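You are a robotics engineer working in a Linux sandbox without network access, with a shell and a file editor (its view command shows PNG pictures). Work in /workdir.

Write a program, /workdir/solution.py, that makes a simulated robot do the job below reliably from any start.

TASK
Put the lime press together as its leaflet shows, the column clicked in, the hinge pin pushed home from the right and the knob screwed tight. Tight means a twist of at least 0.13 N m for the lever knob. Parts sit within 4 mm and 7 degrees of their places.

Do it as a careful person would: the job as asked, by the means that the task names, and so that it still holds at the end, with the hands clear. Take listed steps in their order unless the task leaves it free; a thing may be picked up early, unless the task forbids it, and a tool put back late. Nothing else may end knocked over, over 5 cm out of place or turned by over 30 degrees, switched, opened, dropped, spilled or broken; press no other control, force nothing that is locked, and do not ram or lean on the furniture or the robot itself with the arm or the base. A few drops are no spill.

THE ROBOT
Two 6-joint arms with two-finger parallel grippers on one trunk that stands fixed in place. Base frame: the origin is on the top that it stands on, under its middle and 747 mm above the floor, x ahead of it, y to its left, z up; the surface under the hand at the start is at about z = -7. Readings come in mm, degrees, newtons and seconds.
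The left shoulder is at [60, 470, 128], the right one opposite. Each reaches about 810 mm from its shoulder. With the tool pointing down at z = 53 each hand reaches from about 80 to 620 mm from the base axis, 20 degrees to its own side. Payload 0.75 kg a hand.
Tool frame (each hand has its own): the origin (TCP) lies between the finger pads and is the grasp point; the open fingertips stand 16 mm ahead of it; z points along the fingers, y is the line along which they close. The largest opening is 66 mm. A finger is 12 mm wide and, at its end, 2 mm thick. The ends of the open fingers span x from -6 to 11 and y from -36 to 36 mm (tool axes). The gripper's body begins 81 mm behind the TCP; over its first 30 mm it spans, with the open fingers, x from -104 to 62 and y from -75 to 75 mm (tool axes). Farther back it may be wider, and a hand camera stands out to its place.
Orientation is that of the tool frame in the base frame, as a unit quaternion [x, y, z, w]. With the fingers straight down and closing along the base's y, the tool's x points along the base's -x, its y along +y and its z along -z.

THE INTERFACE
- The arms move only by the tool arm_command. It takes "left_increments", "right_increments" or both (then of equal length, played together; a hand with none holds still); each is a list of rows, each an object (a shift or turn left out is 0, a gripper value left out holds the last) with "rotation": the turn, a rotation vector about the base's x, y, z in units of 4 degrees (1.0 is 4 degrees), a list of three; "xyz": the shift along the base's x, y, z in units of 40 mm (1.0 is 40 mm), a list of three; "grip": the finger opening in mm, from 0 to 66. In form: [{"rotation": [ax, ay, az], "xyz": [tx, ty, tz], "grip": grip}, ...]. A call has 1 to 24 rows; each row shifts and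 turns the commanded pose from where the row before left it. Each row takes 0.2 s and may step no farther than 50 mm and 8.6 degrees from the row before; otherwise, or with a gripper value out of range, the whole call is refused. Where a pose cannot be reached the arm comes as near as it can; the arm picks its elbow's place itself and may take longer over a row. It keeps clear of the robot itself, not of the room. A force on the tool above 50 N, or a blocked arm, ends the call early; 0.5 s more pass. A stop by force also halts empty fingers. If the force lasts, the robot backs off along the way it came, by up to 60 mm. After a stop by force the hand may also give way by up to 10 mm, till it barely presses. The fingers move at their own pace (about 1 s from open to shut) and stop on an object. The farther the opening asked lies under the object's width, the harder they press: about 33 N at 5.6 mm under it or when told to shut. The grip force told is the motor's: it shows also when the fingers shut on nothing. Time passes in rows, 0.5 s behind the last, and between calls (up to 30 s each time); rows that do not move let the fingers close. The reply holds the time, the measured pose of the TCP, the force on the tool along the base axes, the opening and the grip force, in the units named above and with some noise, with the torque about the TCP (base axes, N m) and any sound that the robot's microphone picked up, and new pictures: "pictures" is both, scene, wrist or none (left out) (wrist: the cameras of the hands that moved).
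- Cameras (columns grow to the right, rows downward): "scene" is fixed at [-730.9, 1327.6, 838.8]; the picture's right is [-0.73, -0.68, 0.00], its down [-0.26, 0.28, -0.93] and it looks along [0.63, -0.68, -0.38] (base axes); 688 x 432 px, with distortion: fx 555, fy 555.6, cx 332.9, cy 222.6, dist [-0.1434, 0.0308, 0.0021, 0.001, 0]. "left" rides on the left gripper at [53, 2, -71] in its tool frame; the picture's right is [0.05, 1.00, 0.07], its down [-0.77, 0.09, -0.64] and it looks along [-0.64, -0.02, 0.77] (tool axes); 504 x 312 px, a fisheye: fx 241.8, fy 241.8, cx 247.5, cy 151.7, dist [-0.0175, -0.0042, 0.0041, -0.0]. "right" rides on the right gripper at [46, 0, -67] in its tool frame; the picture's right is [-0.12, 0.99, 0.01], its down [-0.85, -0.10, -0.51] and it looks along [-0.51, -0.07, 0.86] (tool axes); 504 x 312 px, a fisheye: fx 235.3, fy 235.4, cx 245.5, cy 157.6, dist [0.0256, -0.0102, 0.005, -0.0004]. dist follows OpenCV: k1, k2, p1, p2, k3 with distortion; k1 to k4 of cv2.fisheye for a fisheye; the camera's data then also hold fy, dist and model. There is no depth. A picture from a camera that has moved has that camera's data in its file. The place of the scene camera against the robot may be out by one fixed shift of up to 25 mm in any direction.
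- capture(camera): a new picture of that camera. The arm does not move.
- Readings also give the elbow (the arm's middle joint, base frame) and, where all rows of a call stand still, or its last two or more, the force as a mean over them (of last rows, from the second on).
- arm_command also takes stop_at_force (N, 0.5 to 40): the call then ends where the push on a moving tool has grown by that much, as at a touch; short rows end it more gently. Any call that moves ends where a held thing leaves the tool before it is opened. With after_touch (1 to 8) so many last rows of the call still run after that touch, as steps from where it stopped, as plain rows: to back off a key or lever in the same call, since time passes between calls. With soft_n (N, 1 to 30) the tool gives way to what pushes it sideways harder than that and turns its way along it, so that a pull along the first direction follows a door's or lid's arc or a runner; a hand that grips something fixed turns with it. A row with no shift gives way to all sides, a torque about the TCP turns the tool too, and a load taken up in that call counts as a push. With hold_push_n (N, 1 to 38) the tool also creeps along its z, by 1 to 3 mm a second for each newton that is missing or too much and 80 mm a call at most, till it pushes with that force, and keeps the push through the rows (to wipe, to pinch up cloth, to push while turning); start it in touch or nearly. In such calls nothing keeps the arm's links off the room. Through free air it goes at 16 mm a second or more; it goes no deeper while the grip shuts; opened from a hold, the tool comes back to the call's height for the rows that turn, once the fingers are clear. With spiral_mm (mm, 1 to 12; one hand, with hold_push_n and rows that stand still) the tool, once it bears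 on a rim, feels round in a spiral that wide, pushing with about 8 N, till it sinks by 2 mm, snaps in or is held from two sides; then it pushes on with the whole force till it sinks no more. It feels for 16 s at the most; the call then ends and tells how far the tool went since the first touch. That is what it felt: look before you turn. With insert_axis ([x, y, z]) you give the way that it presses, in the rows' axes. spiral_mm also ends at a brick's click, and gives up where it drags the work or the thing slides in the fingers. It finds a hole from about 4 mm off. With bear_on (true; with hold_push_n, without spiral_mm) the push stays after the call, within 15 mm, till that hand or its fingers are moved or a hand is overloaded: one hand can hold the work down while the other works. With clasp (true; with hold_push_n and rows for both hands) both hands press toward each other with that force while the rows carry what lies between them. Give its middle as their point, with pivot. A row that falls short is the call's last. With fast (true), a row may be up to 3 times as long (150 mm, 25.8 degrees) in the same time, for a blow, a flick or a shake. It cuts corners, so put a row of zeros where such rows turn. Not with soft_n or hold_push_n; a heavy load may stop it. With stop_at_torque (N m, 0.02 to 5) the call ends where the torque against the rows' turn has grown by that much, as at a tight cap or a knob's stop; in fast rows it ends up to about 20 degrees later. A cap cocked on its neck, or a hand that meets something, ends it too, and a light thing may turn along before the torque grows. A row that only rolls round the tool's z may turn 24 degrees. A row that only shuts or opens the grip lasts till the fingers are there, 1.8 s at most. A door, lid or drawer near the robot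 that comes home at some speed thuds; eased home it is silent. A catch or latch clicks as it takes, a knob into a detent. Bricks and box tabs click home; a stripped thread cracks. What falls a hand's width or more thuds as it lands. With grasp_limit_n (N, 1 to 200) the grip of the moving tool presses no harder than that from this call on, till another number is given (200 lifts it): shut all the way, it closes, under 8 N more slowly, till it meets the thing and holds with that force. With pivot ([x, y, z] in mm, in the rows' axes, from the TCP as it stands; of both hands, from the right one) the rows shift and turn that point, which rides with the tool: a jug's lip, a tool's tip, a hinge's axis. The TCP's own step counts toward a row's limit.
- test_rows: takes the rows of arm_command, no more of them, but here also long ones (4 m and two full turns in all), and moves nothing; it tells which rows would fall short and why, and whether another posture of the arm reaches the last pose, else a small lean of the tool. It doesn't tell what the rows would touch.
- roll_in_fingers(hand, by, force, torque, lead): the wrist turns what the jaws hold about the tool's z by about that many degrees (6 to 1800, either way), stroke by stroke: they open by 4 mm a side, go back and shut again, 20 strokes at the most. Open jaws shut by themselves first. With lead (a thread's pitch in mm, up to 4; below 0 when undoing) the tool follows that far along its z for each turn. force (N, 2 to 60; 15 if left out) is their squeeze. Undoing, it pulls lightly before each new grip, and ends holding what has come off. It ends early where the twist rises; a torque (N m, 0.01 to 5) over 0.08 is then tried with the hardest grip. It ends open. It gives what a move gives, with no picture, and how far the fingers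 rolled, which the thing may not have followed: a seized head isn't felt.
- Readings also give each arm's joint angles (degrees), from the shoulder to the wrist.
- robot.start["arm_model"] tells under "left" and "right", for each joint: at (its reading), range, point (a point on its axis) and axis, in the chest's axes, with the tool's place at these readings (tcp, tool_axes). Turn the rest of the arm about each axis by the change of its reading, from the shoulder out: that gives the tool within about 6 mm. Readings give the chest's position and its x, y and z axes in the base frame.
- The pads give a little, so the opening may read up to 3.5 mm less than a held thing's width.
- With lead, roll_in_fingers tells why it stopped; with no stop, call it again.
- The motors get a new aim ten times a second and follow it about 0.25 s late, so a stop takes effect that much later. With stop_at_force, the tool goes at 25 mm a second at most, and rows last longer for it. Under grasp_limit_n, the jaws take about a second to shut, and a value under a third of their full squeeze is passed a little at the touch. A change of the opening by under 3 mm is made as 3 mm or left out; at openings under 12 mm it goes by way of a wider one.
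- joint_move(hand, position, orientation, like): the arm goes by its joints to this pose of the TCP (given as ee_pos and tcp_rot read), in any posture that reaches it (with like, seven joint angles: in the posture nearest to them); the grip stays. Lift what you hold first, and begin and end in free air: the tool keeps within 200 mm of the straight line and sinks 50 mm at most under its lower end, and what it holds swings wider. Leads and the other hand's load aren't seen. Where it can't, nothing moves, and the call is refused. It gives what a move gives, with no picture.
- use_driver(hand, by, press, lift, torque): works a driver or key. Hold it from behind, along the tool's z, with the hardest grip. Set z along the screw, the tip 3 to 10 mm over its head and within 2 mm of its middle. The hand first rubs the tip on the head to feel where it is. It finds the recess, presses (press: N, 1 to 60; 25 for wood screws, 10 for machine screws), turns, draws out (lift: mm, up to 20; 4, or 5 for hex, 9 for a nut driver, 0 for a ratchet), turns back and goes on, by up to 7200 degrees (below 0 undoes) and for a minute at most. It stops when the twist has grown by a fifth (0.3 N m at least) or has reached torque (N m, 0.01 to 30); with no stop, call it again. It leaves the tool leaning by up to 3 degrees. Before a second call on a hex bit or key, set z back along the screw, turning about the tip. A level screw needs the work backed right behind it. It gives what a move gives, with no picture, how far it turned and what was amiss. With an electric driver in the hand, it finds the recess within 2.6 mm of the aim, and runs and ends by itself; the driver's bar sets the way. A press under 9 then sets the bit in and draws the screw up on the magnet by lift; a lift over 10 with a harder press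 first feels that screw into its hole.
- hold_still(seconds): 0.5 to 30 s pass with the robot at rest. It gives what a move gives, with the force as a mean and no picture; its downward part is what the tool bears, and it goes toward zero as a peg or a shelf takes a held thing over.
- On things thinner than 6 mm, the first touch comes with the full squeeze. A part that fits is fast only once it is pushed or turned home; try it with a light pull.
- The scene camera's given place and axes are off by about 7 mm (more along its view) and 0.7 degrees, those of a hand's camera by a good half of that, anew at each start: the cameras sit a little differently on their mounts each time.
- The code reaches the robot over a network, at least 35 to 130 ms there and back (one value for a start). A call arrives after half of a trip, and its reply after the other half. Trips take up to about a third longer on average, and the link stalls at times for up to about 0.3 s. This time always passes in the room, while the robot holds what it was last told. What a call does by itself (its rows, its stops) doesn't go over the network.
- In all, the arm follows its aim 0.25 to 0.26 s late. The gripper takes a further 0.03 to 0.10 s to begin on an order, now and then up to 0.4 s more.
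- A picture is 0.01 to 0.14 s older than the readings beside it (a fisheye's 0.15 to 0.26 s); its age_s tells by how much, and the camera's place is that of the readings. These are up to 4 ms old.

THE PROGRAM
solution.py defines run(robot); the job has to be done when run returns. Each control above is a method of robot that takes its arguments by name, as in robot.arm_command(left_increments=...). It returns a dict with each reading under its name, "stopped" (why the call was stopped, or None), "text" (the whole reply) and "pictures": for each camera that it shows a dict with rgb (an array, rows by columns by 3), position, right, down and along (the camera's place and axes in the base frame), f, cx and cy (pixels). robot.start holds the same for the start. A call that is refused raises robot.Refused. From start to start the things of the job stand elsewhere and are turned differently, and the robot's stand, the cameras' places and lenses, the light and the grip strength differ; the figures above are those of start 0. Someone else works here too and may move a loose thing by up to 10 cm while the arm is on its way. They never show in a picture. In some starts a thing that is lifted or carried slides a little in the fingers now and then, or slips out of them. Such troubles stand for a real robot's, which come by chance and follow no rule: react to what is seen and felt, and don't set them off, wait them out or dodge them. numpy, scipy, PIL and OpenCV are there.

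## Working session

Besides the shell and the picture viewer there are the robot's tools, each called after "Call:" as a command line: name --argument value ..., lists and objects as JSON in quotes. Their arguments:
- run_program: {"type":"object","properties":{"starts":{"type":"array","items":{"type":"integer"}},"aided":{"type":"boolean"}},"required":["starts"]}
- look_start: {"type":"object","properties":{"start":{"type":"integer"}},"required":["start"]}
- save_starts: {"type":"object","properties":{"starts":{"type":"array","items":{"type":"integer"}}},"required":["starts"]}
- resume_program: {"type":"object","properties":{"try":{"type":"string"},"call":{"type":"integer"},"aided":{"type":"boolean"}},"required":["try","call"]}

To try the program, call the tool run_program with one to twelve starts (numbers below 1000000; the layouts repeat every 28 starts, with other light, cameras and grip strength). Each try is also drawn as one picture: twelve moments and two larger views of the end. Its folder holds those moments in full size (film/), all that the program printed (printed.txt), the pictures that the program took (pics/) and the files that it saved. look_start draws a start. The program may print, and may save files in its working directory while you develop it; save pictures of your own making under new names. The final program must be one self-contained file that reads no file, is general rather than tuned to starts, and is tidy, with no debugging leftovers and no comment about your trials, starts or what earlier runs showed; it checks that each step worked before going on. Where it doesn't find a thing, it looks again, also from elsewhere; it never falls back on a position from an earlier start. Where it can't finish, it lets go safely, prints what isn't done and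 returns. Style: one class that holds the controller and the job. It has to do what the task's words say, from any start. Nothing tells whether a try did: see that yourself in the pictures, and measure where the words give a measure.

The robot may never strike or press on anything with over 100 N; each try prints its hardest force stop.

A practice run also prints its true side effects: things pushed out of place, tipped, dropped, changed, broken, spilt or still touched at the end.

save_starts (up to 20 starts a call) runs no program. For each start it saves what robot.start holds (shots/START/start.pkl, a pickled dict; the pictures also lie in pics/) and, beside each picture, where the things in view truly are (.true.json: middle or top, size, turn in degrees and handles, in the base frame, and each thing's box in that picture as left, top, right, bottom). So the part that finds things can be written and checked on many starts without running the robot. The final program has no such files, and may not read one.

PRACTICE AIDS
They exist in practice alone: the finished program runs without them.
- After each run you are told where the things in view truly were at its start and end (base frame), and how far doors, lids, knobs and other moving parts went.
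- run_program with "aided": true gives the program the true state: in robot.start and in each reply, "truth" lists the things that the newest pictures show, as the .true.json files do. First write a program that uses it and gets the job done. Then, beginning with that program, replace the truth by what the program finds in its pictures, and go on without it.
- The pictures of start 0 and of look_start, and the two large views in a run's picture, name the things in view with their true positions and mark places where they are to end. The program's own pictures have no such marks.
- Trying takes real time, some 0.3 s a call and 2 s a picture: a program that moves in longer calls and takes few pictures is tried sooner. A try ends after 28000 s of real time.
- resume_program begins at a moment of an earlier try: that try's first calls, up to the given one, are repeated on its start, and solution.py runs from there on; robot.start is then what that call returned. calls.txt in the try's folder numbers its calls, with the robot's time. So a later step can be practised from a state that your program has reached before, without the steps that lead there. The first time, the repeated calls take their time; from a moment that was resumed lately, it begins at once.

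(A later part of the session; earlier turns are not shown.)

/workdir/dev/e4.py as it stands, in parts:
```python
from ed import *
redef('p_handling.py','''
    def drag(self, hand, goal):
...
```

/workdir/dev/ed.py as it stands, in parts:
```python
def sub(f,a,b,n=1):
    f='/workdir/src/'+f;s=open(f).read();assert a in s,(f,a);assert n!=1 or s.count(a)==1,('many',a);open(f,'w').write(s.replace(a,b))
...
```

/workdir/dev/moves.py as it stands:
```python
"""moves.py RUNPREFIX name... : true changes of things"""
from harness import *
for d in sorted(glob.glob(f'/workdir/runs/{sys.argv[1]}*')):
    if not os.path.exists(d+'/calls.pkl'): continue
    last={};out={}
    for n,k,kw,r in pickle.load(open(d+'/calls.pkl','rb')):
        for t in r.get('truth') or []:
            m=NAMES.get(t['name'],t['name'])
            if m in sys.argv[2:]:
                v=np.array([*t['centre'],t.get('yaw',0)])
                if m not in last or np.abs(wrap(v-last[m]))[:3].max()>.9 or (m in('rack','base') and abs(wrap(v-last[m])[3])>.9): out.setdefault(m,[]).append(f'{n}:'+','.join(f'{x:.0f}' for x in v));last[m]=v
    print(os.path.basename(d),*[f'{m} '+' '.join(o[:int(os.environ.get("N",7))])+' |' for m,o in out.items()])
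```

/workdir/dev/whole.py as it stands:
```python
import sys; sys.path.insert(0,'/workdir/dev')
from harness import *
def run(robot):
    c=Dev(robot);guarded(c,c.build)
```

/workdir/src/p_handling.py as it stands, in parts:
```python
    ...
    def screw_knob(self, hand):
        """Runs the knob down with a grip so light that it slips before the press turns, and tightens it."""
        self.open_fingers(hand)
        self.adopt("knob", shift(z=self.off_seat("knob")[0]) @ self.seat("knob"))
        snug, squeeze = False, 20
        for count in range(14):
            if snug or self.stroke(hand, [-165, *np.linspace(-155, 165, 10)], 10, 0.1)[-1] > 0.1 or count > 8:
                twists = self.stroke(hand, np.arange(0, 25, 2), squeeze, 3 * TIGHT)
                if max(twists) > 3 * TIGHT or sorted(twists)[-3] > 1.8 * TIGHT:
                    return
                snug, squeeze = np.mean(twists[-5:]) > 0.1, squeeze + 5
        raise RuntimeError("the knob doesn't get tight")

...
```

Call:
resume_program --try "062_start94" --call 573 --aided true

```text
start 94: the program ran to its end; ended at 1250 s after 400 calls; force stops 0; side effects: press knob is still touched; picture: runs/064_start94/film.png
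truly, at the start (base frame, mm): lime press base middle [354.0, -112.0, 34.0], turned -81.0 degrees; steel juice cup middle [193.0, -338.0, 17.0], turned -165.0 degrees; funnel holder middle [577.0, -100.0, 6.0], turned -150.0 degrees; press funnel middle [205.0, 58.0, 11.0], turned 171.0 degrees; strainer cone middle [472.0, -195.0, 10.0], turned 3.0 degrees; return spring middle [216.0, -435.0, 14.0], turned -126.0 degrees; press head middle [341.0, -390.0, 9.0], turned 127.0 degrees; press lever middle [527.0, 166.0, 16.0], turned 161.0 degrees; hinge pin middle [380.0, 72.0, 11.0], turned -120.0 degrees; press column middle [416.0, 116.0, 80.0], turned 89.0 degrees; lever knob middle [215.0, -183.0, 8.0], turned -178.0 degrees; deck rest middle [456.0, 723.0, 0.0], turned -109.0 degrees; blue clay cup middle [463.0, 436.0, 21.0], turned -64.0 degrees; yellow clay cup middle [271.0, 414.0, 21.0], turned -62.0 degrees; tasting carrier leaflet middle [674.0, 648.0, 134.0], turned -94.0 degrees; lime press leaflet middle [600.0, -414.0, 134.0], turned -94.0 degrees
truly, at the end (base frame, mm): lime press base middle [257.0, -92.0, 34.0], turned -131.0 degrees; steel juice cup middle [239.0, -76.0, 27.0], turned 50.0 degrees; funnel holder middle [260.0, -94.0, 85.0], turned -131.0 degrees; press funnel middle [240.0, -76.0, 75.0], turned -154.0 degrees; strainer cone middle [240.0, -76.0, 100.0], turned -69.0 degrees; return spring middle [292.0, -121.0, 119.0], turned -136.0 degrees; press head middle [262.0, -96.0, 153.0], turned -131.0 degrees; press lever middle [242.0, -77.0, 190.0], turned -132.0 degrees; hinge pin middle [290.0, -124.0, 191.0], turned -131.0 degrees; press column middle [292.0, -122.0, 123.0], turned 49.0 degrees; lever knob middle [191.0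, -31.0, 218.0], turned -133.0 degrees; press parts rack middle [348.0, 76.0, 12.0], turned -92.0 degrees; yellow clay cup middle [271.0, 414.0, 21.0], turned -62.0 degrees; green clay cup middle [358.0, 306.0, 21.0], turned -130.0 degrees
```

Call:
resume_program --try "062_start91" --call 798 --aided true

```text
start 91: the program ran to its end; ended at 1294 s after 221 calls; force stops 0; side effects: none; picture: runs/065_start91/film.png
truly, at the start (base frame, mm): lime press base middle [349.0, -47.0, 39.0], turned -98.0 degrees; steel juice cup middle [201.0, -142.0, 20.0], turned 109.0 degrees; funnel holder middle [420.0, -200.0, 8.0], turned -83.0 degrees; press funnel middle [467.0, 222.0, 14.0], turned 89.0 degrees; strainer cone middle [71.0, -87.0, 13.0], turned 50.0 degrees; return spring middle [327.0, -360.0, 17.0], turned 38.0 degrees; press head middle [439.0, -303.0, 11.0], turned -93.0 degrees; press lever middle [510.0, 28.0, 20.0], turned -20.0 degrees; hinge pin middle [278.0, 271.0, 4.0], turned -10.0 degrees; press column middle [392.0, 196.0, 89.0], turned 99.0 degrees; lever knob middle [165.0, -12.0, 10.0], turned -137.0 degrees; press parts rack middle [323.0, 151.0, 15.0], turned -87.0 degrees; green clay cup middle [318.0, 409.0, 20.0], turned -80.0 degrees; lime press leaflet middle [607.0, -357.0, 118.0], turned -89.0 degrees
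truly, at the end (base frame, mm): lime press base middle [312.0, -56.0, 39.0], turned 1.0 degrees; steel juice cup middle [312.0, -81.0, 31.0], turned 64.0 degrees; funnel holder middle [311.0, -52.0, 95.0], turned 2.0 degrees; press funnel middle [313.0, -80.0, 84.0], turned 155.0 degrees; strainer cone middle [313.0, -81.0, 111.0], turned 3.0 degrees; return spring middle [311.0, -5.0, 131.0], turned -4.0 degrees; press head middle [312.0, -49.0, 169.0], turned 2.0 degrees; press lever middle [313.0, -79.0, 209.0], turned 2.0 degrees; hinge pin middle [313.0, -5.0, 211.0], turned 2.0 degrees; press column middle [310.0, -5.0, 136.0], turned 2.0 degrees; lever knob middle [315.0, -154.0, 235.0], turned -24.0 degrees; green clay cup middle [318.0, 409.0, 20.0], turned -80.0 degrees; yellow clay cup middle [269.0, 530.0, 20.0], turned -108.0 degrees; blue clay cup middle [410.0, 505.0, 20.0], turned -111.0 degrees; press parts rack middle [323.0, 153.0, 15.0], turned -86.0 degrees; lime press leaflet middle [607.0, -357.0, 118.0], turned -89.0 degrees
```

```bash
cd /workdir/dev && ./lg 064 600 760 | cut -c1-120; ./lg 065 | grep -E "stroke|!!|STOP|fitted"
```

```text
606 m9 head s0.60/408 [-.3 -.1 .2 .1 -.3 0]
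606 m head s0.59/408 [0 0 .1 0 -.2 0] press s0.57/364 [1 .2 2.8 0 0 .2]
606 m head s0.60/407 [.1 0 -.2 0 .4 0] column s0.66/100 [.3 0 .1 0 .1 -.1]
625 adv -.0 n19 [-.2 1.2 .2] r0.8 F [-3 1 3]
627 m1 head s0.68/196 [.4 .1 -.2 .1 8.7 .5]
630 adv .3 n2 [.1 .5 .3] r0.2 F [-3 -4 -6]
638 m1 head s0.66/392 [.1 .1 .1 0 -.1 0]
638 m head s0.65/392 [0 0 0 0 -.1 0] press s0.59/313 [.6 -4 -.2 0 0 1.8]
638 m head s0.66/391 [0 0 0 0 .1 0] column s0.63/83 [.1 0 -.5 0 -.1 0]
639 adv .6 n1 [-.5 -.9 .3] r1.3 F [3 7 1]
646 adv 5.3 n7 [-.2 .2 -5.3] r0.2 F [0 0 10]
647 STOPPED stopped in row 2 (right hand): it sank and bears again, or is held from two sides; the commanded pose is now
656 m9 head s0.59/378 [-.2 -.1 -.1 -.1 .1 -.2]
656 m head s0.58/377 [-.1 0 .1 0 -.2 0] press s0.61/472 [-.1 .5 -.3 0 -.1 -.1]
656 m head s0.59/379 [.1 0 -.1 0 .2 0] column s0.71/90 [.2 0 0 0 -.1 -.1]
656 adv -15.7 n0 [-.4 .1 15.2] r0.8 F [0 0 -2]
658 m1 head s0.63/175 [0 0 0 0 .1 0]
662 adv .2 n4 [-.1 -.8 -.2] r0.1 F [-1 -3 2]
672 adv 3.8 n10 [.1 -.4 -3.8] r0.2 F [1 -1 15]
681 m1 press s0.61/393 [-.2 .2 -1.3 -.1 0 0]
681 m1 head s0.63/258 [1 -.8 .9 -1.2 0 0]
681 ## fitted head 681
683 # grasp lever left c0.8 [73 0 39 -174 0 47]
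686 m1 lever s0.66/123 [-.7 -1.8 2.1 1.8 .6 0]
692 adv -.8 n5 [.7 -1.2 1.4] r0.3 F [-5 2 0]
693 grip 13.9 32.6
696 m1 lever s0.66/113 [-.9 -.8 1.7 .3 -.9 -.4]
699 m1 lever s0.61/115 [.5 -.1 -.3 0 -.2 .1]
704 m1 press s0.61/302 [.7 -2 1 0 0 0]
710 adv -1.7 n5 [-.7 .1 1.7] r0.3 F [2 -11 2]
719 m1 lever s0.61/398 [1.2 -.1 -.7 -.1 -.1 .1]
719 m lever s0.62/386 [1.4 .1 -1 0 -.2 -.1] press s0.62/619 [.6 -.8 -.8 0 -.1 .1]
719 m lever s0.62/385 [.5 0 -.3 0 -.1 0] column s0.66/86 [-.4 .1 .1 0 -.1 -.3]
727 adv -1.2 n8 [.6 -.5 1] r0.2 F [1 -6 1]
729 m1 lever s0.63/103 [-.3 .1 0 .1 0 -.1]
729 adv .2 n0 [.6 -.5 -.3] r0.2 F [1 -4 -1]
740 adv 4.7 n11 [-.4 .2 -4.3] r0.3 F [0 -1 2]
749 m1 press s0.62/481 [-.2 .3 .1 0 0 .1]
749 m1 lever s0.66/342 [-.1 .2 -1.6 -.7 -.6 -.3]
749 ## fitted lever 749
750 # grasp pin right c3.2 [-8 0 19 0 160 0]
753 m1 pin s0.73/51 [-.5 3.6 .1 .5 -.3 1.1]
870 stroke [.05 .03 .04 0 0 .03 -.01 .03 .05 .04]
887 stroke [.05 0 -.02 .01 .04 .02 .06 .05 .06 .02]
907 stroke [.01 .02 .08 .05 .05 .06 .07 .05 .07 .01]
924 stroke [.04 .02 .07 .06 .08 .05 .03 .03 -.01 .06]
945 stroke [.01 .06 .02 .04 .04 .04 .03 0 .06 .02]
962 stroke [.06 .04 .02 .07 .07 .06 .06 .02 .02 .07]
977 stroke [.04 .01 .04 .06 .02 .05 .1 .21]
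986 stroke [.2 .39]
1017 ## fitted knob 1017
```

```bash
cd /workdir/dev && python - <<'EOF'
from ed import *
sub('p_handling.py','''                snug, squeeze = np.mean(twists[-5:]) > 0.1, squeeze + 5
''','''                snug = np.mean(twists[-5:]) > 0.1
                squeeze += 5 if snug else 0
''')
sub('p_handling.py','for count in range(14):','for count in range(18):')
EOF
cp whole.py ../solution.py
```

```text
(no output)
```

Call:
run_program --starts '[96,97,98,99,100,101,102,103,104,105,106,107]' --aided true

```text
start 96: the program ran to its end; ended at 1935 s after 1482 calls; force stops 0; side effects: none; picture: runs/066_start96/film.png
truly, at the start (base frame, mm): lime press base middle [385.0, -115.0, 39.0], turned -93.0 degrees; steel juice cup middle [289.0, -458.0, 22.0], turned -16.0 degrees; funnel holder middle [443.0, -226.0, 11.0], turned 67.0 degrees; press funnel middle [164.0, 60.0, 17.0], turned 131.0 degrees; strainer cone middle [218.0, -172.0, 15.0], turned 22.0 degrees; return spring middle [286.0, -378.0, 19.0], turned 56.0 degrees; press head middle [418.0, -369.0, 14.0], turned 72.0 degrees; press lever middle [389.0, 78.0, 31.0], turned -74.0 degrees; hinge pin middle [283.0, 205.0, 7.0], turned 159.0 degrees; press column middle [384.0, 115.0, 87.0], turned 100.0 degrees; lever knob middle [185.0, -111.0, 13.0], turned -5.0 degrees; press parts rack middle [325.0, 66.0, 17.0], turned -80.0 degrees; lime press leaflet middle [634.0, -386.0, 132.0], turned -90.0 degrees; green clay cup middle [315.0, 345.0, 25.0], turned -132.0 degrees
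truly, at the end (base frame, mm): lime press base middle [310.0, -95.0, 39.0], turned 12.0 degrees; steel juice cup middle [315.0, -118.0, 33.0], turned 57.0 degrees; funnel holder middle [310.0, -90.0, 92.0], turned 13.0 degrees; press funnel middle [315.0, -118.0, 82.0], turned 101.0 degrees; strainer cone middle [316.0, -119.0, 107.0], turned 93.0 degrees; return spring middle [300.0, -49.0, 126.0], turned 90.0 degrees; press head middle [309.0, -88.0, 161.0], turned 13.0 degrees; press lever middle [315.0, -115.0, 199.0], turned 12.0 degrees; hinge pin middle [303.0, -48.0, 200.0], turned 12.0 degrees; press column middle [300.0, -48.0, 130.0], turned 13.0 degrees; lever knob middle [329.0, -184.0, 223.0], turned 1.0 degrees; green clay cup middle [315.0, 345.0, 25.0], turned -132.0 degrees; blue clay cup middle [428.0, 487.0, 25.0], turned -60.0 degrees; lime press leaflet middle [634.0, -386.0, 132.0], turned -90.0 degrees

start 97: the program ran to its end; ended at 1636 s after 1264 calls; force stops 0; side effects: none; picture: runs/066_start97/film.png
truly, at the start (base frame, mm): lime press base middle [394.0, -120.0, 37.0], turned -87.0 degrees; steel juice cup middle [252.0, -343.0, 19.0], turned 15.0 degrees; funnel holder middle [478.0, -279.0, 8.0], turned -91.0 degrees; press funnel middle [457.0, 218.0, 13.0], turned -22.0 degrees; strainer cone middle [143.0, -291.0, 12.0], turned -64.0 degrees; return spring middle [371.0, -267.0, 16.0], turned -36.0 degrees; press head middle [403.0, -380.0, 11.0], turned -78.0 degrees; press lever middle [555.0, -57.0, 19.0], turned 21.0 degrees; hinge pin middle [303.0, -10.0, 4.0], turned -156.0 degrees; press column middle [432.0, 123.0, 85.0], turned -95.0 degrees; lever knob middle [212.0, 5.0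, 9.0], turned -126.0 degrees; blue clay cup middle [424.0, 409.0, 23.0], turned -80.0 degrees; deck rest middle [422.0, 718.0, 1.0], turned 81.0 degrees; green clay cup middle [332.0, 402.0, 23.0], turned -43.0 degrees; yellow clay cup middle [237.0, 430.0, 23.0], turned -147.0 degrees; tasting carrier leaflet middle [669.0, 672.0, 122.0], turned -92.0 degrees
truly, at the end (base frame, mm): lime press base middle [222.0, -99.0, 37.0], turned 70.0 degrees; steel juice cup middle [244.0, -106.0, 30.0], turned 116.0 degrees; funnel holder middle [218.0, -97.0, 91.0], turned 71.0 degrees; press funnel middle [245.0, -106.0, 80.0], turned -63.0 degrees; strainer cone middle [246.0, -106.0, 106.0], turned -7.0 degrees; return spring middle [176.0, -83.0, 125.0], turned 135.0 degrees; press head middle [215.0, -96.0, 161.0], turned 71.0 degrees; press lever middle [244.0, -104.0, 200.0], turned 72.0 degrees; hinge pin middle [177.0, -80.0, 201.0], turned 72.0 degrees; press column middle [176.0, -82.0, 130.0], turned -109.0 degrees; lever knob middle [312.0, -127.0, 224.0], turned 104.0 degrees; green clay cup middle [332.0, 402.0, 23.0], turned -43.0 degrees; yellow clay cup middle [237.0, 430.0, 23.0], turned -147.0 degrees; blue clay cup middle [424.0, 409.0, 23.0], turned -80.0 degrees

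start 98: the program ran to its end; ended at 1277 s after 1013 calls; force stops 0; side effects: none; picture: runs/066_start98/film.png
truly, at the start (base frame, mm): lime press base middle [368.0, -56.0, 39.0], turned -4.0 degrees; steel juice cup middle [257.0, -185.0, 21.0], turned 92.0 degrees; funnel holder middle [406.0, -246.0, 8.0], turned -152.0 degrees; press funnel middle [195.0, 139.0, 14.0], turned 122.0 degrees; strainer cone middle [185.0, -76.0, 13.0], turned -65.0 degrees; return spring middle [94.0, -243.0, 17.0], turned 138.0 degrees; press head middle [357.0, -441.0, 11.0], turned 20.0 degrees; press lever middle [507.0, 27.0, 20.0], turned -19.0 degrees; hinge pin middle [314.0, 331.0, 4.0], turned 121.0 degrees; press column middle [443.0, 213.0, 91.0], turned -84.0 degrees; lever knob middle [215.0, 55.0, 10.0], turned -41.0 degrees; press parts rack middle [377.0, 161.0, 15.0], turned -81.0 degrees; lime press leaflet middle [612.0, -333.0, 136.0], turned -95.0 degrees
truly, at the end (base frame, mm): lime press base middle [366.0, -63.0, 39.0], turned -6.0 degrees; steel juice cup middle [363.0, -89.0, 32.0], turned 45.0 degrees; funnel holder middle [367.0, -58.0, 97.0], turned -5.0 degrees; press funnel middle [364.0, -89.0, 86.0], turned 83.0 degrees; strainer cone middle [364.0, -89.0, 114.0], turned -116.0 degrees; return spring middle [372.0, -12.0, 135.0], turned 41.0 degrees; press head middle [368.0, -55.0, 173.0], turned -5.0 degrees; press lever middle [363.0, -86.0, 215.0], turned -7.0 degrees; hinge pin middle [375.0, -12.0, 216.0], turned -7.0 degrees; press column middle [372.0, -11.0, 139.0], turned 175.0 degrees; lever knob middle [354.0, -163.0, 241.0], turned -90.0 degrees; green clay cup middle [327.0, 469.0, 23.0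], turned -95.0 degrees; yellow clay cup middle [265.0, 575.0, 23.0], turned -150.0 degrees; blue clay cup middle [454.0, 516.0, 23.0], turned -132.0 degrees; press parts rack middle [376.0, 162.0, 15.0], turned -81.0 degrees; lime press leaflet middle [612.0, -333.0, 136.0], turned -95.0 degrees

start 99: the program ran to its end; ended at 1438 s after 1143 calls; force stops 0; side effects: none; picture: runs/066_start99/film.png
truly, at the start (base frame, mm): lime press base middle [317.0, -23.0, 36.0], turned -171.0 degrees; steel juice cup middle [105.0, -143.0, 19.0], turned 33.0 degrees; funnel holder middle [268.0, -178.0, 8.0], turned -104.0 degrees; press funnel middle [464.0, 58.0, 14.0], turned 147.0 degrees; strainer cone middle [322.0, -297.0, 13.0], turned -107.0 degrees; return spring middle [196.0, 29.0, 17.0], turned 110.0 degrees; press head middle [204.0, -392.0, 11.0], turned 36.0 degrees; press lever middle [125.0, 168.0, 28.0], turned 86.0 degrees; hinge pin middle [228.0, 314.0, 4.0], turned -63.0 degrees; press column middle [230.0, 198.0, 83.0], turned 73.0 degrees; lever knob middle [125.0, 25.0, 10.0], turned 48.0 degrees; lime press leaflet middle [529.0, -272.0, 137.0], turned -92.0 degrees; press parts rack middle [156.0, 182.0, 15.0], turned -107.0 degrees
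truly, at the end (base frame, mm): lime press base middle [306.0, 1.0, 36.0], turned 19.0 degrees; steel juice cup middle [313.0, -21.0, 30.0], turned -39.0 degrees; funnel holder middle [305.0, 5.0, 88.0], turned 20.0 degrees; press funnel middle [314.0, -21.0, 78.0], turned -166.0 degrees; strainer cone middle [314.0, -22.0, 104.0], turned -75.0 degrees; return spring middle [291.0, 46.0, 122.0], turned 71.0 degrees; press head middle [304.0, 8.0, 157.0], turned 19.0 degrees; press lever middle [313.0, -19.0, 194.0], turned 20.0 degrees; hinge pin middle [294.0, 46.0, 196.0], turned 20.0 degrees; press column middle [291.0, 46.0, 127.0], turned 19.0 degrees; lever knob middle [337.0, -84.0, 218.0], turned -52.0 degrees; green clay cup middle [307.0, 435.0, 22.0], turned -107.0 degrees; blue clay cup middle [287.0, 557.0, 22.0], turned -128.0 degrees; lime press leaflet middle [529.0, -272.0, 137.0], turned -92.0 degrees; yellow clay cup middle [222.0, 597.0, 22.0], turned -99.0 degrees; press parts rack middle [156.0, 182.0, 15.0], turned -107.0 degrees

start 100: the program ran to its end; ended at 1487 s after 1208 calls; force stops 0; side effects: none; picture: runs/066_start100/film.png
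truly, at the start (base frame, mm): lime press base middle [401.0, -104.0, 33.0], turned 171.0 degrees; steel juice cup middle [419.0, -266.0, 16.0], turned 112.0 degrees; funnel holder middle [556.0, -41.0, 5.0], turned 168.0 degrees; press funnel middle [387.0, 229.0, 11.0], turned 154.0 degrees; strainer cone middle [340.0, -372.0, 9.0], turned 52.0 degrees; return spring middle [322.0, -499.0, 13.0], turned 11.0 degrees; press head middle [429.0, -387.0, 8.0], turned -162.0 degrees; press lever middle [382.0, 55.0, 25.0], turned -100.0 degrees; hinge pin middle [283.0, 186.0, 1.0], turned 152.0 degrees; press column middle [448.0, 121.0, 81.0], turned 91.0 degrees; lever knob middle [197.0, -83.0, 7.0], turned -159.0 degrees; press parts rack middle [381.0, 84.0, 12.0], turned -91.0 degrees; green clay cup middle [376.0, 389.0, 17.0], turned -40.0 degrees; lime press leaflet middle [662.0, -372.0, 122.0], turned -79.0 degrees; yellow clay cup middle [209.0, 409.0, 17.0], turned -56.0 degrees
truly, at the end (base frame, mm): lime press base middle [98.0, -136.0, 33.0], turned -156.0 degrees; steel juice cup middle [88.0, -114.0, 27.0], turned 57.0 degrees; funnel holder middle [100.0, -140.0, 86.0], turned -156.0 degrees; press funnel middle [89.0, -114.0, 76.0], turned 88.0 degrees; strainer cone middle [89.0, -114.0, 102.0], turned 27.0 degrees; return spring middle [117.0, -179.0, 120.0], turned -140.0 degrees; press head middle [101.0, -142.0, 156.0], turned -156.0 degrees; press lever middle [88.0, -116.0, 194.0], turned -155.0 degrees; hinge pin middle [115.0, -180.0, 195.0], turned -156.0 degrees; press column middle [118.0, -179.0, 125.0], turned 24.0 degrees; lever knob middle [59.0, -52.0, 217.0], turned -110.0 degrees; yellow clay cup middle [209.0, 409.0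, 17.0], turned -56.0 degrees; green clay cup middle [376.0, 389.0, 17.0], turned -40.0 degrees; blue clay cup middle [405.0, 478.0, 17.0], turned -35.0 degrees

start 101: the program ran to its end; ended at 1458 s after 1173 calls; force stops 0; side effects: none; picture: runs/066_start101/film.png
truly, at the start (base frame, mm): lime press base middle [361.0, -55.0, 42.0], turned -88.0 degrees; steel juice cup middle [168.0, -134.0, 23.0], turned -45.0 degrees; funnel holder middle [404.0, -236.0, 10.0], turned -100.0 degrees; press funnel middle [170.0, 2.0, 17.0], turned 84.0 degrees; strainer cone middle [146.0, -262.0, 15.0], turned 105.0 degrees; return spring middle [363.0, -343.0, 20.0], turned -32.0 degrees; press head middle [357.0, -406.0, 14.0], turned 84.0 degrees; press lever middle [248.0, 267.0, 22.0], turned 121.0 degrees; hinge pin middle [433.0, 295.0, 6.0], turned -93.0 degrees; press column middle [419.0, 204.0, 94.0], turned 96.0 degrees; lever knob middle [129.0, 134.0, 12.0], turned -159.0 degrees; press parts rack middle [351.0, 155.0, 18.0], turned -84.0 degrees; lime press leaflet middle [621.0, -297.0, 130.0], turned -92.0 degrees; green clay cup middle [393.0, 464.0, 23.0], turned -138.0 degrees
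truly, at the end (base frame, mm): lime press base middle [292.0, -56.0, 42.0], turned 1.0 degrees; steel juice cup middle [292.0, -81.0, 34.0], turned -39.0 degrees; funnel holder middle [292.0, -51.0, 100.0], turned 1.0 degrees; press funnel middle [292.0, -82.0, 89.0], turned 106.0 degrees; strainer cone middle [292.0, -81.0, 117.0], turned 108.0 degrees; return spring middle [291.0, -4.0, 137.0], turned 145.0 degrees; press head middle [292.0, -48.0, 175.0], turned 1.0 degrees; press lever middle [292.0, -79.0, 217.0], turned 1.0 degrees; hinge pin middle [294.0, -4.0, 218.0], turned 0.0 degrees; press column middle [291.0, -4.0, 142.0], turned 1.0 degrees; lever knob middle [293.0, -156.0, 243.0], turned 57.0 degrees; yellow clay cup middle [313.0, 519.0, 23.0], turned -115.0 degrees; green clay cup middle [393.0, 464.0, 23.0], turned -138.0 degrees; blue clay cup middle [470.0, 535.0, 23.0], turned -51.0 degrees; press parts rack middle [350.0, 156.0, 18.0], turned -83.0 degrees

start 102: the program ran to its end; ended at 1395 s after 1137 calls; force stops 0; side effects: none; picture: runs/066_start102/film.png
truly, at the start (base frame, mm): lime press base middle [370.0, -89.0, 45.0], turned -72.0 degrees; steel juice cup middle [153.0, -100.0, 26.0], turned -177.0 degrees; funnel holder middle [435.0, -239.0, 13.0], turned -121.0 degrees; press funnel middle [532.0, 18.0, 19.0], turned -51.0 degrees; strainer cone middle [238.0, -269.0, 18.0], turned 128.0 degrees; return spring middle [348.0, -369.0, 23.0], turned -7.0 degrees; press head middle [467.0, -398.0, 16.0], turned -25.0 degrees; press lever middle [311.0, 291.0, 25.0], turned -65.0 degrees; hinge pin middle [279.0, 58.0, 19.0], turned 160.0 degrees; press column middle [422.0, 158.0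, 97.0], turned -80.0 degrees; lever knob middle [219.0, -17.0, 15.0], turned -29.0 degrees; press parts rack middle [352.0, 111.0, 20.0], turned -86.0 degrees; green clay cup middle [281.0, 347.0, 27.0], turned -41.0 degrees; lime press leaflet middle [655.0, -331.0, 141.0], turned -85.0 degrees
truly, at the end (base frame, mm): lime press base middle [329.0, -80.0, 45.0], turned 7.0 degrees; steel juice cup middle [332.0, -105.0, 37.0], turned 144.0 degrees; funnel holder middle [329.0, -75.0, 103.0], turned 7.0 degrees; press funnel middle [333.0, -106.0, 92.0], turned -34.0 degrees; strainer cone middle [332.0, -107.0, 120.0], turned 166.0 degrees; return spring middle [323.0, -28.0, 140.0], turned -52.0 degrees; press head middle [328.0, -72.0, 179.0], turned 7.0 degrees; press lever middle [330.0, -102.0, 220.0], turned 6.0 degrees; hinge pin middle [326.0, -27.0, 222.0], turned 6.0 degrees; press column middle [323.0, -28.0, 145.0], turned -173.0 degrees; lever knob middle [338.0, -180.0, 247.0], turned -40.0 degrees; green clay cup middle [281.0, 347.0, 27.0], turned -41.0 degrees; yellow clay cup middle [213.0, 436.0, 27.0], turned -36.0 degrees; blue clay cup middle [357.0, 461.0, 27.0], turned -145.0 degrees

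start 103: the program ran to its end; ended at 1778 s after 1316 calls; force stops 0; side effects: none; picture: runs/066_start103/film.png
truly, at the start (base frame, mm): lime press base middle [409.0, -95.0, 43.0], turned -100.0 degrees; steel juice cup middle [149.0, -292.0, 24.0], turned -12.0 degrees; funnel holder middle [444.0, -261.0, 11.0], turned -96.0 degrees; press funnel middle [381.0, 237.0, 17.0], turned 155.0 degrees; strainer cone middle [432.0, -499.0, 16.0], turned -89.0 degrees; return spring middle [291.0, -216.0, 21.0], turned 17.0 degrees; press head middle [415.0, -388.0, 14.0], turned -173.0 degrees; press lever middle [137.0, -124.0, 23.0], turned 12.0 degrees; hinge pin middle [325.0, 172.0, 17.0], turned -113.0 degrees; press column middle [416.0, 161.0, 97.0], turned 70.0 degrees; lever knob middle [213.0, -42.0, 13.0], turned -113.0 degrees; press parts rack middle [331.0, 147.0, 18.0], turned -110.0 degrees; lime press leaflet middle [640.0, -335.0, 138.0], turned -90.0 degrees; green clay cup middle [384.0, 390.0, 23.0], turned -31.0 degrees
truly, at the end (base frame, mm): lime press base middle [313.0, -71.0, 43.0], turned -11.0 degrees; steel juice cup middle [309.0, -97.0, 36.0], turned -98.0 degrees; funnel holder middle [314.0, -66.0, 103.0], turned -11.0 degrees; press funnel middle [309.0, -96.0, 91.0], turned -166.0 degrees; strainer cone middle [310.0, -96.0, 120.0], turned -71.0 degrees; return spring middle [323.0, -19.0, 141.0], turned -54.0 degrees; press head middle [315.0, -63.0, 181.0], turned -11.0 degrees; press lever middle [310.0, -94.0, 224.0], turned -11.0 degrees; hinge pin middle [327.0, -18.0, 225.0], turned -11.0 degrees; press column middle [323.0, -18.0, 146.0], turned -11.0 degrees; lever knob middle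 [295.0, -172.0, 251.0], turned 141.0 degrees; yellow clay cup middle [284.0, 486.0, 23.0], turned -66.0 degrees; green clay cup middle [384.0, 390.0, 23.0], turned -31.0 degrees; blue clay cup middle [391.0, 510.0, 23.0], turned -35.0 degrees; press parts rack middle [330.0, 148.0, 18.0], turned -110.0 degrees

start 104: the program ran to its end; ended at 1614 s after 1288 calls; force stops 0; side effects: none; picture: runs/066_start104/film.png
truly, at the start (base frame, mm): lime press base middle [415.0, -71.0, 42.0], turned -95.0 degrees; steel juice cup middle [149.0, 55.0, 24.0], turned -110.0 degrees; funnel holder middle [387.0, -261.0, 13.0], turned -94.0 degrees; press funnel middle [322.0, 202.0, 19.0], turned -85.0 degrees; strainer cone middle [126.0, -105.0, 17.0], turned 54.0 degrees; return spring middle [306.0, -377.0, 21.0], turned -64.0 degrees; press head middle [466.0, -398.0, 16.0], turned -177.0 degrees; press lever middle [539.0, 57.0, 24.0], turned -95.0 degrees; hinge pin middle [356.0, 123.0, 19.0], turned 85.0 degrees; press column middle [417.0, 120.0, 91.0], turned 85.0 degrees; lever knob middle [260.0, -132.0, 14.0], turned -128.0 degrees; press parts rack middle [345.0, 87.0, 20.0], turned -95.0 degrees; lime press leaflet middle [628.0, -373.0, 128.0], turned -91.0 degrees; green clay cup middle [346.0, 354.0, 25.0], turned -124.0 degrees; yellow clay cup middle [234.0, 402.0, 25.0], turned -36.0 degrees
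truly, at the end (base frame, mm): lime press base middle [283.0, -73.0, 42.0], turned -111.0 degrees; steel juice cup middle [261.0, -65.0, 35.0], turned -81.0 degrees; funnel holder middle [287.0, -75.0, 97.0], turned -111.0 degrees; press funnel middle [260.0, -65.0, 86.0], turned -142.0 degrees; strainer cone middle [260.0, -65.0, 113.0], turned 79.0 degrees; return spring middle [328.0, -91.0, 132.0], turned -9.0 degrees; press head middle [290.0, -76.0, 169.0], turned -111.0 degrees; press lever middle [261.0, -66.0, 208.0], turned -111.0 degrees; hinge pin middle [327.0, -94.0, 209.0], turned -111.0 degrees; press column middle [329.0, -91.0, 137.0], turned 69.0 degrees; lever knob middle [193.0, -40.0, 232.0], turned -35.0 degrees; yellow clay cup middle [234.0, 402.0, 25.0], turned -36.0 degrees; blue clay cup middle [323.0, 478.0, 25.0], turned -147.0 degrees; green clay cup middle [346.0, 354.0, 25.0], turned -124.0 degrees; lime press leaflet middle [628.0, -373.0, 128.0], turned -91.0 degrees

start 105: the program ran to its end; ended at 2251 s after 1653 calls; force stops 0; side effects: none; picture: runs/066_start105/film.png
truly, at the start (base frame, mm): lime press base middle [433.0, -16.0, 39.0], turned 179.0 degrees; steel juice cup middle [413.0, -384.0, 22.0], turned -111.0 degrees; funnel holder middle [421.0, -170.0, 10.0], turned -67.0 degrees; press funnel middle [213.0, -70.0, 16.0], turned 35.0 degrees; strainer cone middle [263.0, -157.0, 15.0], turned -64.0 degrees; return spring middle [204.0, -227.0, 19.0], turned -13.0 degrees; press head middle [373.0, -294.0, 13.0], turned 92.0 degrees; press lever middle [555.0, 118.0, 21.0], turned 179.0 degrees; hinge pin middle [358.0, 288.0, 6.0], turned -126.0 degrees; press column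 middle [358.0, 195.0, 86.0], turned 94.0 degrees; lever knob middle [306.0, 26.0, 12.0], turned -178.0 degrees; press parts rack middle [295.0, 152.0, 17.0], turned -86.0 degrees; lime press leaflet middle [605.0, -311.0, 124.0], turned -90.0 degrees
truly, at the end (base frame, mm): lime press base middle [346.0, -34.0, 39.0], turned -134.0 degrees; steel juice cup middle [329.0, -17.0, 32.0], turned -42.0 degrees; funnel holder middle [349.0, -37.0, 92.0], turned -134.0 degrees; press funnel middle [329.0, -17.0, 82.0], turned 77.0 degrees; strainer cone middle [328.0, -18.0, 107.0], turned -170.0 degrees; return spring middle [380.0, -66.0, 126.0], turned 121.0 degrees; press head middle [351.0, -39.0, 161.0], turned -134.0 degrees; press lever middle [330.0, -18.0, 199.0], turned -134.0 degrees; hinge pin middle [378.0, -69.0, 200.0], turned -134.0 degrees; press column middle [380.0, -67.0, 130.0], turned 46.0 degrees; lever knob middle [279.0, 31.0, 223.0], turned -96.0 degrees; green clay cup middle [339.0, 489.0, 23.0], turned -145.0 degrees; press parts rack middle [295.0, 153.0, 17.0], turned -85.0 degrees; lime press leaflet middle [605.0, -311.0, 124.0], turned -90.0 degrees

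start 106: the program ran to its end; ended at 1404 s after 1077 calls; force stops 0; side effects: none; picture: runs/066_start106/film.png
truly, at the start (base frame, mm): lime press base middle [394.0, -57.0, 38.0], turned -77.0 degrees; steel juice cup middle [295.0, -164.0, 19.0], turned -8.0 degrees; funnel holder middle [457.0, -214.0, 7.0], turned -114.0 degrees; press funnel middle [351.0, 218.0, 24.0], turned -85.0 degrees; strainer cone middle [232.0, -396.0, 12.0], turned -178.0 degrees; return spring middle [163.0, -201.0, 16.0], turned 19.0 degrees; press head middle [330.0, -358.0, 10.0], turned -171.0 degrees; press lever middle [569.0, 5.0, 19.0], turned 28.0 degrees; hinge pin middle [406.0, 302.0, 3.0], turned -166.0 degrees; press column middle [414.0, 221.0, 89.0], turned 101.0 degrees; lever knob middle [255.0, -20.0, 9.0], turned -18.0 degrees; press parts rack middle [352.0, 167.0, 14.0], turned -79.0 degrees; lime press leaflet middle [671.0, -304.0, 120.0], turned -83.0 degrees; green clay cup middle [357.0, 448.0, 22.0], turned -53.0 degrees
truly, at the end (base frame, mm): lime press base middle [240.0, -28.0, 38.0], turned 29.0 degrees; steel juice cup middle [253.0, -50.0, 31.0], turned 33.0 degrees; funnel holder middle [238.0, -24.0, 94.0], turned 29.0 degrees; press funnel middle [253.0, -52.0, 84.0], turned -121.0 degrees; strainer cone middle [254.0, -51.0, 111.0], turned -89.0 degrees; return spring middle [216.0, 16.0, 131.0], turned 17.0 degrees; press head middle [237.0, -21.0, 169.0], turned 29.0 degrees; press lever middle [251.0, -47.0, 210.0], turned 29.0 degrees; hinge pin middle [218.0, 19.0, 211.0], turned 29.0 degrees; press column middle [215.0, 17.0, 136.0], turned 29.0 degrees; lever knob middle [288.0, -113.0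, 235.0], turned 66.0 degrees; green clay cup middle [357.0, 448.0, 22.0], turned -53.0 degrees; yellow clay cup middle [228.0, 515.0, 22.0], turned -45.0 degrees; blue clay cup middle [350.0, 600.0, 22.0], turned -117.0 degrees; press parts rack middle [350.0, 170.0, 14.0], turned -78.0 degrees

start 107: the program ran to its end; ended at 1353 s after 1108 calls; force stops 0; side effects: none; picture: runs/066_start107/film.png
truly, at the start (base frame, mm): lime press base middle [392.0, -21.0, 41.0], turned -89.0 degrees; steel juice cup middle [533.0, 53.0, 24.0], turned -52.0 degrees; funnel holder middle [416.0, -189.0, 12.0], turned 42.0 degrees; press funnel middle [389.0, 268.0, 18.0], turned 139.0 degrees; strainer cone middle [158.0, -31.0, 17.0], turned 25.0 degrees; return spring middle [277.0, -183.0, 21.0], turned -107.0 degrees; press head middle [409.0, -319.0, 15.0], turned -91.0 degrees; press lever middle [325.0, 120.0, 33.0], turned 125.0 degrees; hinge pin middle [356.0, 342.0, 8.0], turned -147.0 degrees; press column middle [431.0, 198.0, 90.0], turned -89.0 degrees; lever knob middle [196.0, -95.0, 14.0], turned -90.0 degrees; press parts rack middle [360.0, 163.0, 19.0], turned -93.0 degrees; lime press leaflet middle [650.0, -271.0, 139.0], turned -91.0 degrees; green clay cup middle [309.0, 440.0, 24.0], turned -32.0 degrees
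truly, at the end (base frame, mm): lime press base middle [332.0, -28.0, 41.0], turned 6.0 degrees; steel juice cup middle [335.0, -51.0, 35.0], turned 16.0 degrees; funnel holder middle [331.0, -24.0, 96.0], turned 6.0 degrees; press funnel middle [335.0, -52.0, 85.0], turned -100.0 degrees; strainer cone middle [334.0, -54.0, 112.0], turned -18.0 degrees; return spring middle [327.0, 20.0, 131.0], turned -178.0 degrees; press head middle [331.0, -21.0, 167.0], turned 6.0 degrees; press lever middle [335.0, -49.0, 206.0], turned 7.0 degrees; hinge pin middle [329.0, 21.0, 207.0], turned 6.0 degrees; press column middle [326.0, 21.0, 136.0], turned -174.0 degrees; lever knob middle [344.0, -121.0, 231.0], turned 51.0 degrees; green clay cup middle [309.0, 440.0, 24.0], turned -32.0 degrees; blue clay cup middle [436.0, 557.0, 24.0], turned -141.0 degrees; press parts rack middle [360.0, 164.0, 19.0], turned -93.0 degrees
```

```bash
cd /workdir/dev && ./sm 066 80 | sed 's/scale[^|]*|//'
```

```text
066_start100: site [124.2 -155.9] 120.0 [] 27 23.9|207 HEARD snap|col212|cup266|hol357|fun413|con472|spr578|hea657|lev724|905 !! the pin hasn't gone in.|pin937|kno1206|1206 !! The lime press is put together.|== end call 1208 t 1486.9 cpu 142|
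066_start101: site [286.7 1.6] -87.4 [] 10 20.3|168 HEARD snap|col173|cup223|hol318|fun376|con437|spr546|hea626|lev715|pin830|kno1171|1171 !! The lime press is put together.|== end call 1173 t 1457.9 cpu 110|
066_start102: site [324.1 -21.3] -81.2 [] 9 17.7|230 HEARD snap|col235|cup287|hol382|fun439|con498|spr588|hea670|lev734|738 !! the pin isn't where it was.|pin911|kno1135|1135 !! The lime press is put together.|== end call 1137 t 1395.1 cpu 110|
066_start103: site [325.0 -12.9] -99.1 [] 11 26.1|168 HEARD snap|col173|cup225|hol377|431 !! the funnel doesn't show in the fingers.|507 !! the fingers have missed the funnel.|fun605|con663|spr754|hea836|lev904|pin1060|kno1314|1314 !! The lime press is put together.|== end call 1316 t 1778.0 cpu 131|
066_start104: site [328.1 -91.0] 155.4 ['knob'] 12 24.9|192 HEARD snap|col197|cup293|363 STOPr it sank|hol437|fun492|563 STOPl it sank|con639|spr729|733 !! the head isn't where it was.|826 STOPr it sank|hea879|lev937|pin1077|kno1286|1286 !! The lime press is put together.|== end call 1288 t 1613.7 cpu 135|
066_start105: site [360.2 -54.3] 139.4 ['cup', 'knob'] 11 36.1|54 !! no hand can move the cup.|91 !! no hand can move the cup.|242 !! no hand can move the cup.|275 !! no hand can move the cup.|642 HEARD snap|col650|cup703|hol826|fun885|con945|1017 STOPr it sank|spr1064|hea1202|lev1259|pin1405|kno1651|1651 !! The lime press is put together.|== end call 1653 t 2250.8 cpu 194|
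066_start106: site [210.6 15.0] -56.7 ['knob'] 17 19.5|208 HEARD snap|col213|cup266|hol365|fun423|con482|spr595|hea675|lev742|pin853|kno1075|1075 !! The lime press is put together.|== end call 1077 t 1404.0 cpu 109|
066_start107: site [321.6 15.8] -78.7 [] 11 20.9|163 HEARD snap|col168|cup219|hol312|fun373|con433|spr538|hea637|lev752|pin872|kno1106|1106 !! The lime press is put together.|== end call 1108 t 1352.5 cpu 117|
066_start96: site [286.0 -76.5] -53.2 [] 14 14.1|150 !! the base isn't where it was.|site [302.8 -49.0] -80.9 [] 7 13.1|322 HEARD snap|col327|cup379|hol491|fun549|con607|675 STOPr it sank|spr741|806 STOPr it sank|867 STOPr it sank|hea907|975 STOPr it sank|1013 !! the lever is off its seat.|lev1119|pin1260|kno1480|1480 !! The lime press is put together.|== end call 1482 t 1934.9 cpu 160|
066_start97: site [180.3 -80.1] -17.3 [] 19 21.1|225 HEARD snap|col230|cup282|hol394|fun450|con512|spr602|726 STOPr it sank|hea769|lev859|pin972|1171 STOPr the held thing left the tool|1171 !! the knob has slipped out of the fingers.|kno1262|1262 !! The lime press is put together.|== end call 1264 t 1636.1 cpu 124|
066_start98: site [374.8 -5.2 ] -93.8 [] 1 12.0|119 HEARD snap|col124|cup175|hol271|fun352|con430|spr521|hea601|lev668|pin783|kno1011|1011 !! The lime press is put together.|== end call 1013 t 1277.0 cpu 104|
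066_start99: site [285.8 43.4] -71.6 [] 18 20.5|184 HEARD snap|col189|cup239|hol331|fun410|con467|spr553|hea707|lev775|pin909|kno1141|1141 !! The lime press is put together.|== end call 1143 t 1437.6 cpu 126|
```

```bash
cd /workdir/dev && H=60 ./lg 066_start105 0 600 | grep -vE " adv | grip " | cut -c1-100; N=30 python moves.py 066_start105 base cup; ./lg 066_start103 378 560 | cut -c1-110;  N=30 python moves.py 066_start103 funnel
```

```text
scale .95 table -4.1 bas49 hol71 hea69 lea71 rac70 col66 lev62 fun58 con69 spr59 pin69 kno83 cup40
site [360.28 -54.35] 139.41 ['cup', 'knob'] 11 36.18
54 !! Trying again, as no hand can move the cup.
64 m1 press s0.71/355 [.4 -1.3 .5 -.1 .1 0]
91 m2 cup s0.54/48 [23.2 4.8 -13.5 -1.4 -9.2 -1.3]
91 !! Trying again, as no hand can move the cup.
101 m1 press s0.70/383 [.4 -.3 -.4 -.1 .1 0]
182 m2NO cup s0.41/108 [2.6 9.7 4.2 -.2 -1.9 .3]
242 m1 cup s0.68/153 [.1 .7 1.1 -3.2 -.5 -2.6]
242 !! Trying again, as no hand can move the cup.
252 m1 press s0.70/422 [.2 -.1 .2 0 0 -.1]
275 m1 cup s0.70/153 [.1 .5 -.4 -2.9 -.4 -6.2]
275 !! Trying again, as no hand can move the cup.
285 m1 press s0.70/420 [-.1 .5 0 0 0 -.1]
308 m2NO cup s0.41/173 [-1.3 -.4 1.1 4.6 1.2 .7]
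314 m2NO cup s0.26/160 [-5.9 -4 5.9 -1.8 3.9 -3.8]
320 m2NO cup s0.32/153 [-1.8 2.5 .5 1.6 -2.8 .2]
380 m2NO cup s0.34/97 [4 3.2 -.3 1.2 -2.8 1.3]
386 m2NO cup s0.30/152 [-3.3 -1.1 6.3 9.9 -6.1 -.4]
446 m1 cup s0.70/265 [0 .3 .5 -.1 -.5 .6]
446 # grasp cup right c2.3 [1 0 43 0 170 0]
449 m1 cup s0.75/167 [.4 0 .1 0 0 .6]
459 m1 cup s0.76/164 [0 -.9 .2 -.1 -.4 .1]
462 m1 cup s0.73/164 [.1 .1 -.1 0 .2 0]
476 m1 cup s0.69/169 [.2 -.3 0 0 1 .3]
477 # grasp knob left c0.0 [0 0 26 0 180 0]
480 m1 knob s0.80/53 [.8 -1.6 .7 -.1 -.1 .5]
489 m1 knob s0.80/55 [.7 .6 -2 -.2 2.2 0]
492 m1 knob s0.80/54 [0 0 0 0 1.5 0]
506 m1 knob s0.79/52 [.5 -1 -1.8 -.3 0 .4]
507 # grasp base right c0.4 [1 0 64 0 170 0]
510 m1 base s0.67/310 [-.7 1.4 -.2 .1 -.1 .1]
563 m1 press s0.70/321 [-.5 .5 -.1 -.1 .1 0]
564 # grasp column left c0.4 [-5 0 94 0 135 0]
567 m1 column s0.79/119 [.9 -.3 .7 .2 0 -1]
578 m1 column s0.82/98 [.6 -.4 .2 -.1 .6 .2]
581 m1 column s0.82/103 [.2 0 .5 0 -.3 0]
586 m1 press s0.73/200 [15.1 -6.1 .1 0 0 -.1]
598 m1 column s0.77/329 [-.2 0 -.7 -.1 -.7 0]
598 m column s0.76/327 [.1 0 -.4 0 .1 0] press s0.74/370 [4.1 -1.1 0 0 0 -.2]
598 m column s0.76/327 [-.2 0 0 0 0 0] base s0.74/370 [.1 -.1 0 -.1 .1 0]
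066_start105 base 5:433,-16,39,179 563:328,-27,39,-132 586:346,-34,39,-133 1020:347,-33,39,-133 1605:346,-34,39,-134 | cup 5:413,-384,22,-111 459:412,-384,62,-111 462:418,-483,65,-87 476:419,-484,22,-88 664:419,-485,63,-88 668:327,-18,45,-41 679:329,-17,45,-41 700:329,-17,32,-41 1020:330,-17,32,-41 1605:329,-17,32,-42 |
378 # grasp funnel left c5.7 [-4 -31 49 0 145 0]
382 m1 funnel s0.63/188 [0 .3 -.2 -1.4 .4 1.6]
389 adv .5 n6 [.3 0 -.5] r0.2 F [1 -1 2]
390 grip 2.2 32.6
393 m1 funnel s0.63/209 [-.5 -.2 -.3 -.4 0 .5]
397 m9 funnel s0.52/209 [0 0 .2 .1 0 0]
402 m1 press s0.68/390 [1.4 1.8 -.8 .1 0 -.3]
407 adv -8.8 n0 [8.6 -29.8 8.6] r0.3 F [-1 0 3]
414 m9 funnel s0.58/368 [.3 0 -.6 -.3 0 .2]
414 m funnel s0.57/368 [0 .1 .2 0 -.2 0] press s0.63/1053 [.5 .2 .7 -.1 -.1 -.3]
414 m funnel s0.58/367 [-.1 0 .1 0 .2 0] holder s0.60/420 [-.4 -.2 -.1 .9 -.4 .5]
417 adv 10.6 n3 [13.7 -28.1 -11] r1.9 F [3 -14 16]
421 adv 7.8 n4 [16.9 -36.1 -8.4] r0.7 F [-5 2 21]
423 adv -1.5 n1 [-.1 .1 -1.5] r0.3 F [-2 7 1]
431 m9NO funnel s0.26/327 [.4 .3 -3.9 .5 27.6 -.7]
431 !! Trying again, as the funnel doesn't show in the fingers.
436 m9 funnel s0.56/196 [1.2 0 -.9 -.4 17.2 .4]
440 adv .8 n4 [.2 -.8 -.9] r0.4 F [-2 4 1]
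446 adv 6.6 n6 [.6 -1.1 -6.4] r0.4 F [-3 8 12]
452 m3 funnel s0.55/190 [.3 -1 .9 .4 -.4 .7]
463 m1 press s0.62/788 [.8 -1.2 -.1 0 0 1]
491 m2 funnel s0.56/337 [-.3 .1 .5 .5 -.2 -1.8]
493 # grasp funnel right c1.6 [1 0 47 0 170 0]
496 m1 funnel s0.62/220 [.4 -.2 -.2 -2 0 -.2]
502 adv .8 n5 [-1.9 -.4 -.9] r0.2 F [1 1 3]
503 grip 5.8 32.8
507 !! Trying again, as the fingers have missed the funnel.
518 m1 press s0.63/795 [.1 -.1 .3 0 0 -.1]
546 m1 funnel s0.62/272 [-.4 .2 .4 .1 -.1 -.2]
548 # grasp funnel right c5.3 [-4 -31 49 0 145 0]
552 m2 funnel s0.59/176 [.5 .1 -1.3 0 .4 -.4]
558 adv -.1 n5 [.4 -.4 .2] r0.3 F [0 -1 2]
559 grip 1.4 33.0
066_start103 funnel 5:381,237,17,155 393:382,238,54,154 397:254,-20,314,57 409:299,-68,120,53 425:293,-60,113,64 431:293,-61,113,64 436:120,86,73,-84 452:118,89,17,-88 515:124,87,15,-83 562:124,86,47,-85 566:309,-97,155,-167 576:309,-99,129,-167 602:309,-97,91,-166 1064:309,-96,91,-166 1111:309,-96,92,-166 1162:309,-96,91,-166 |
```

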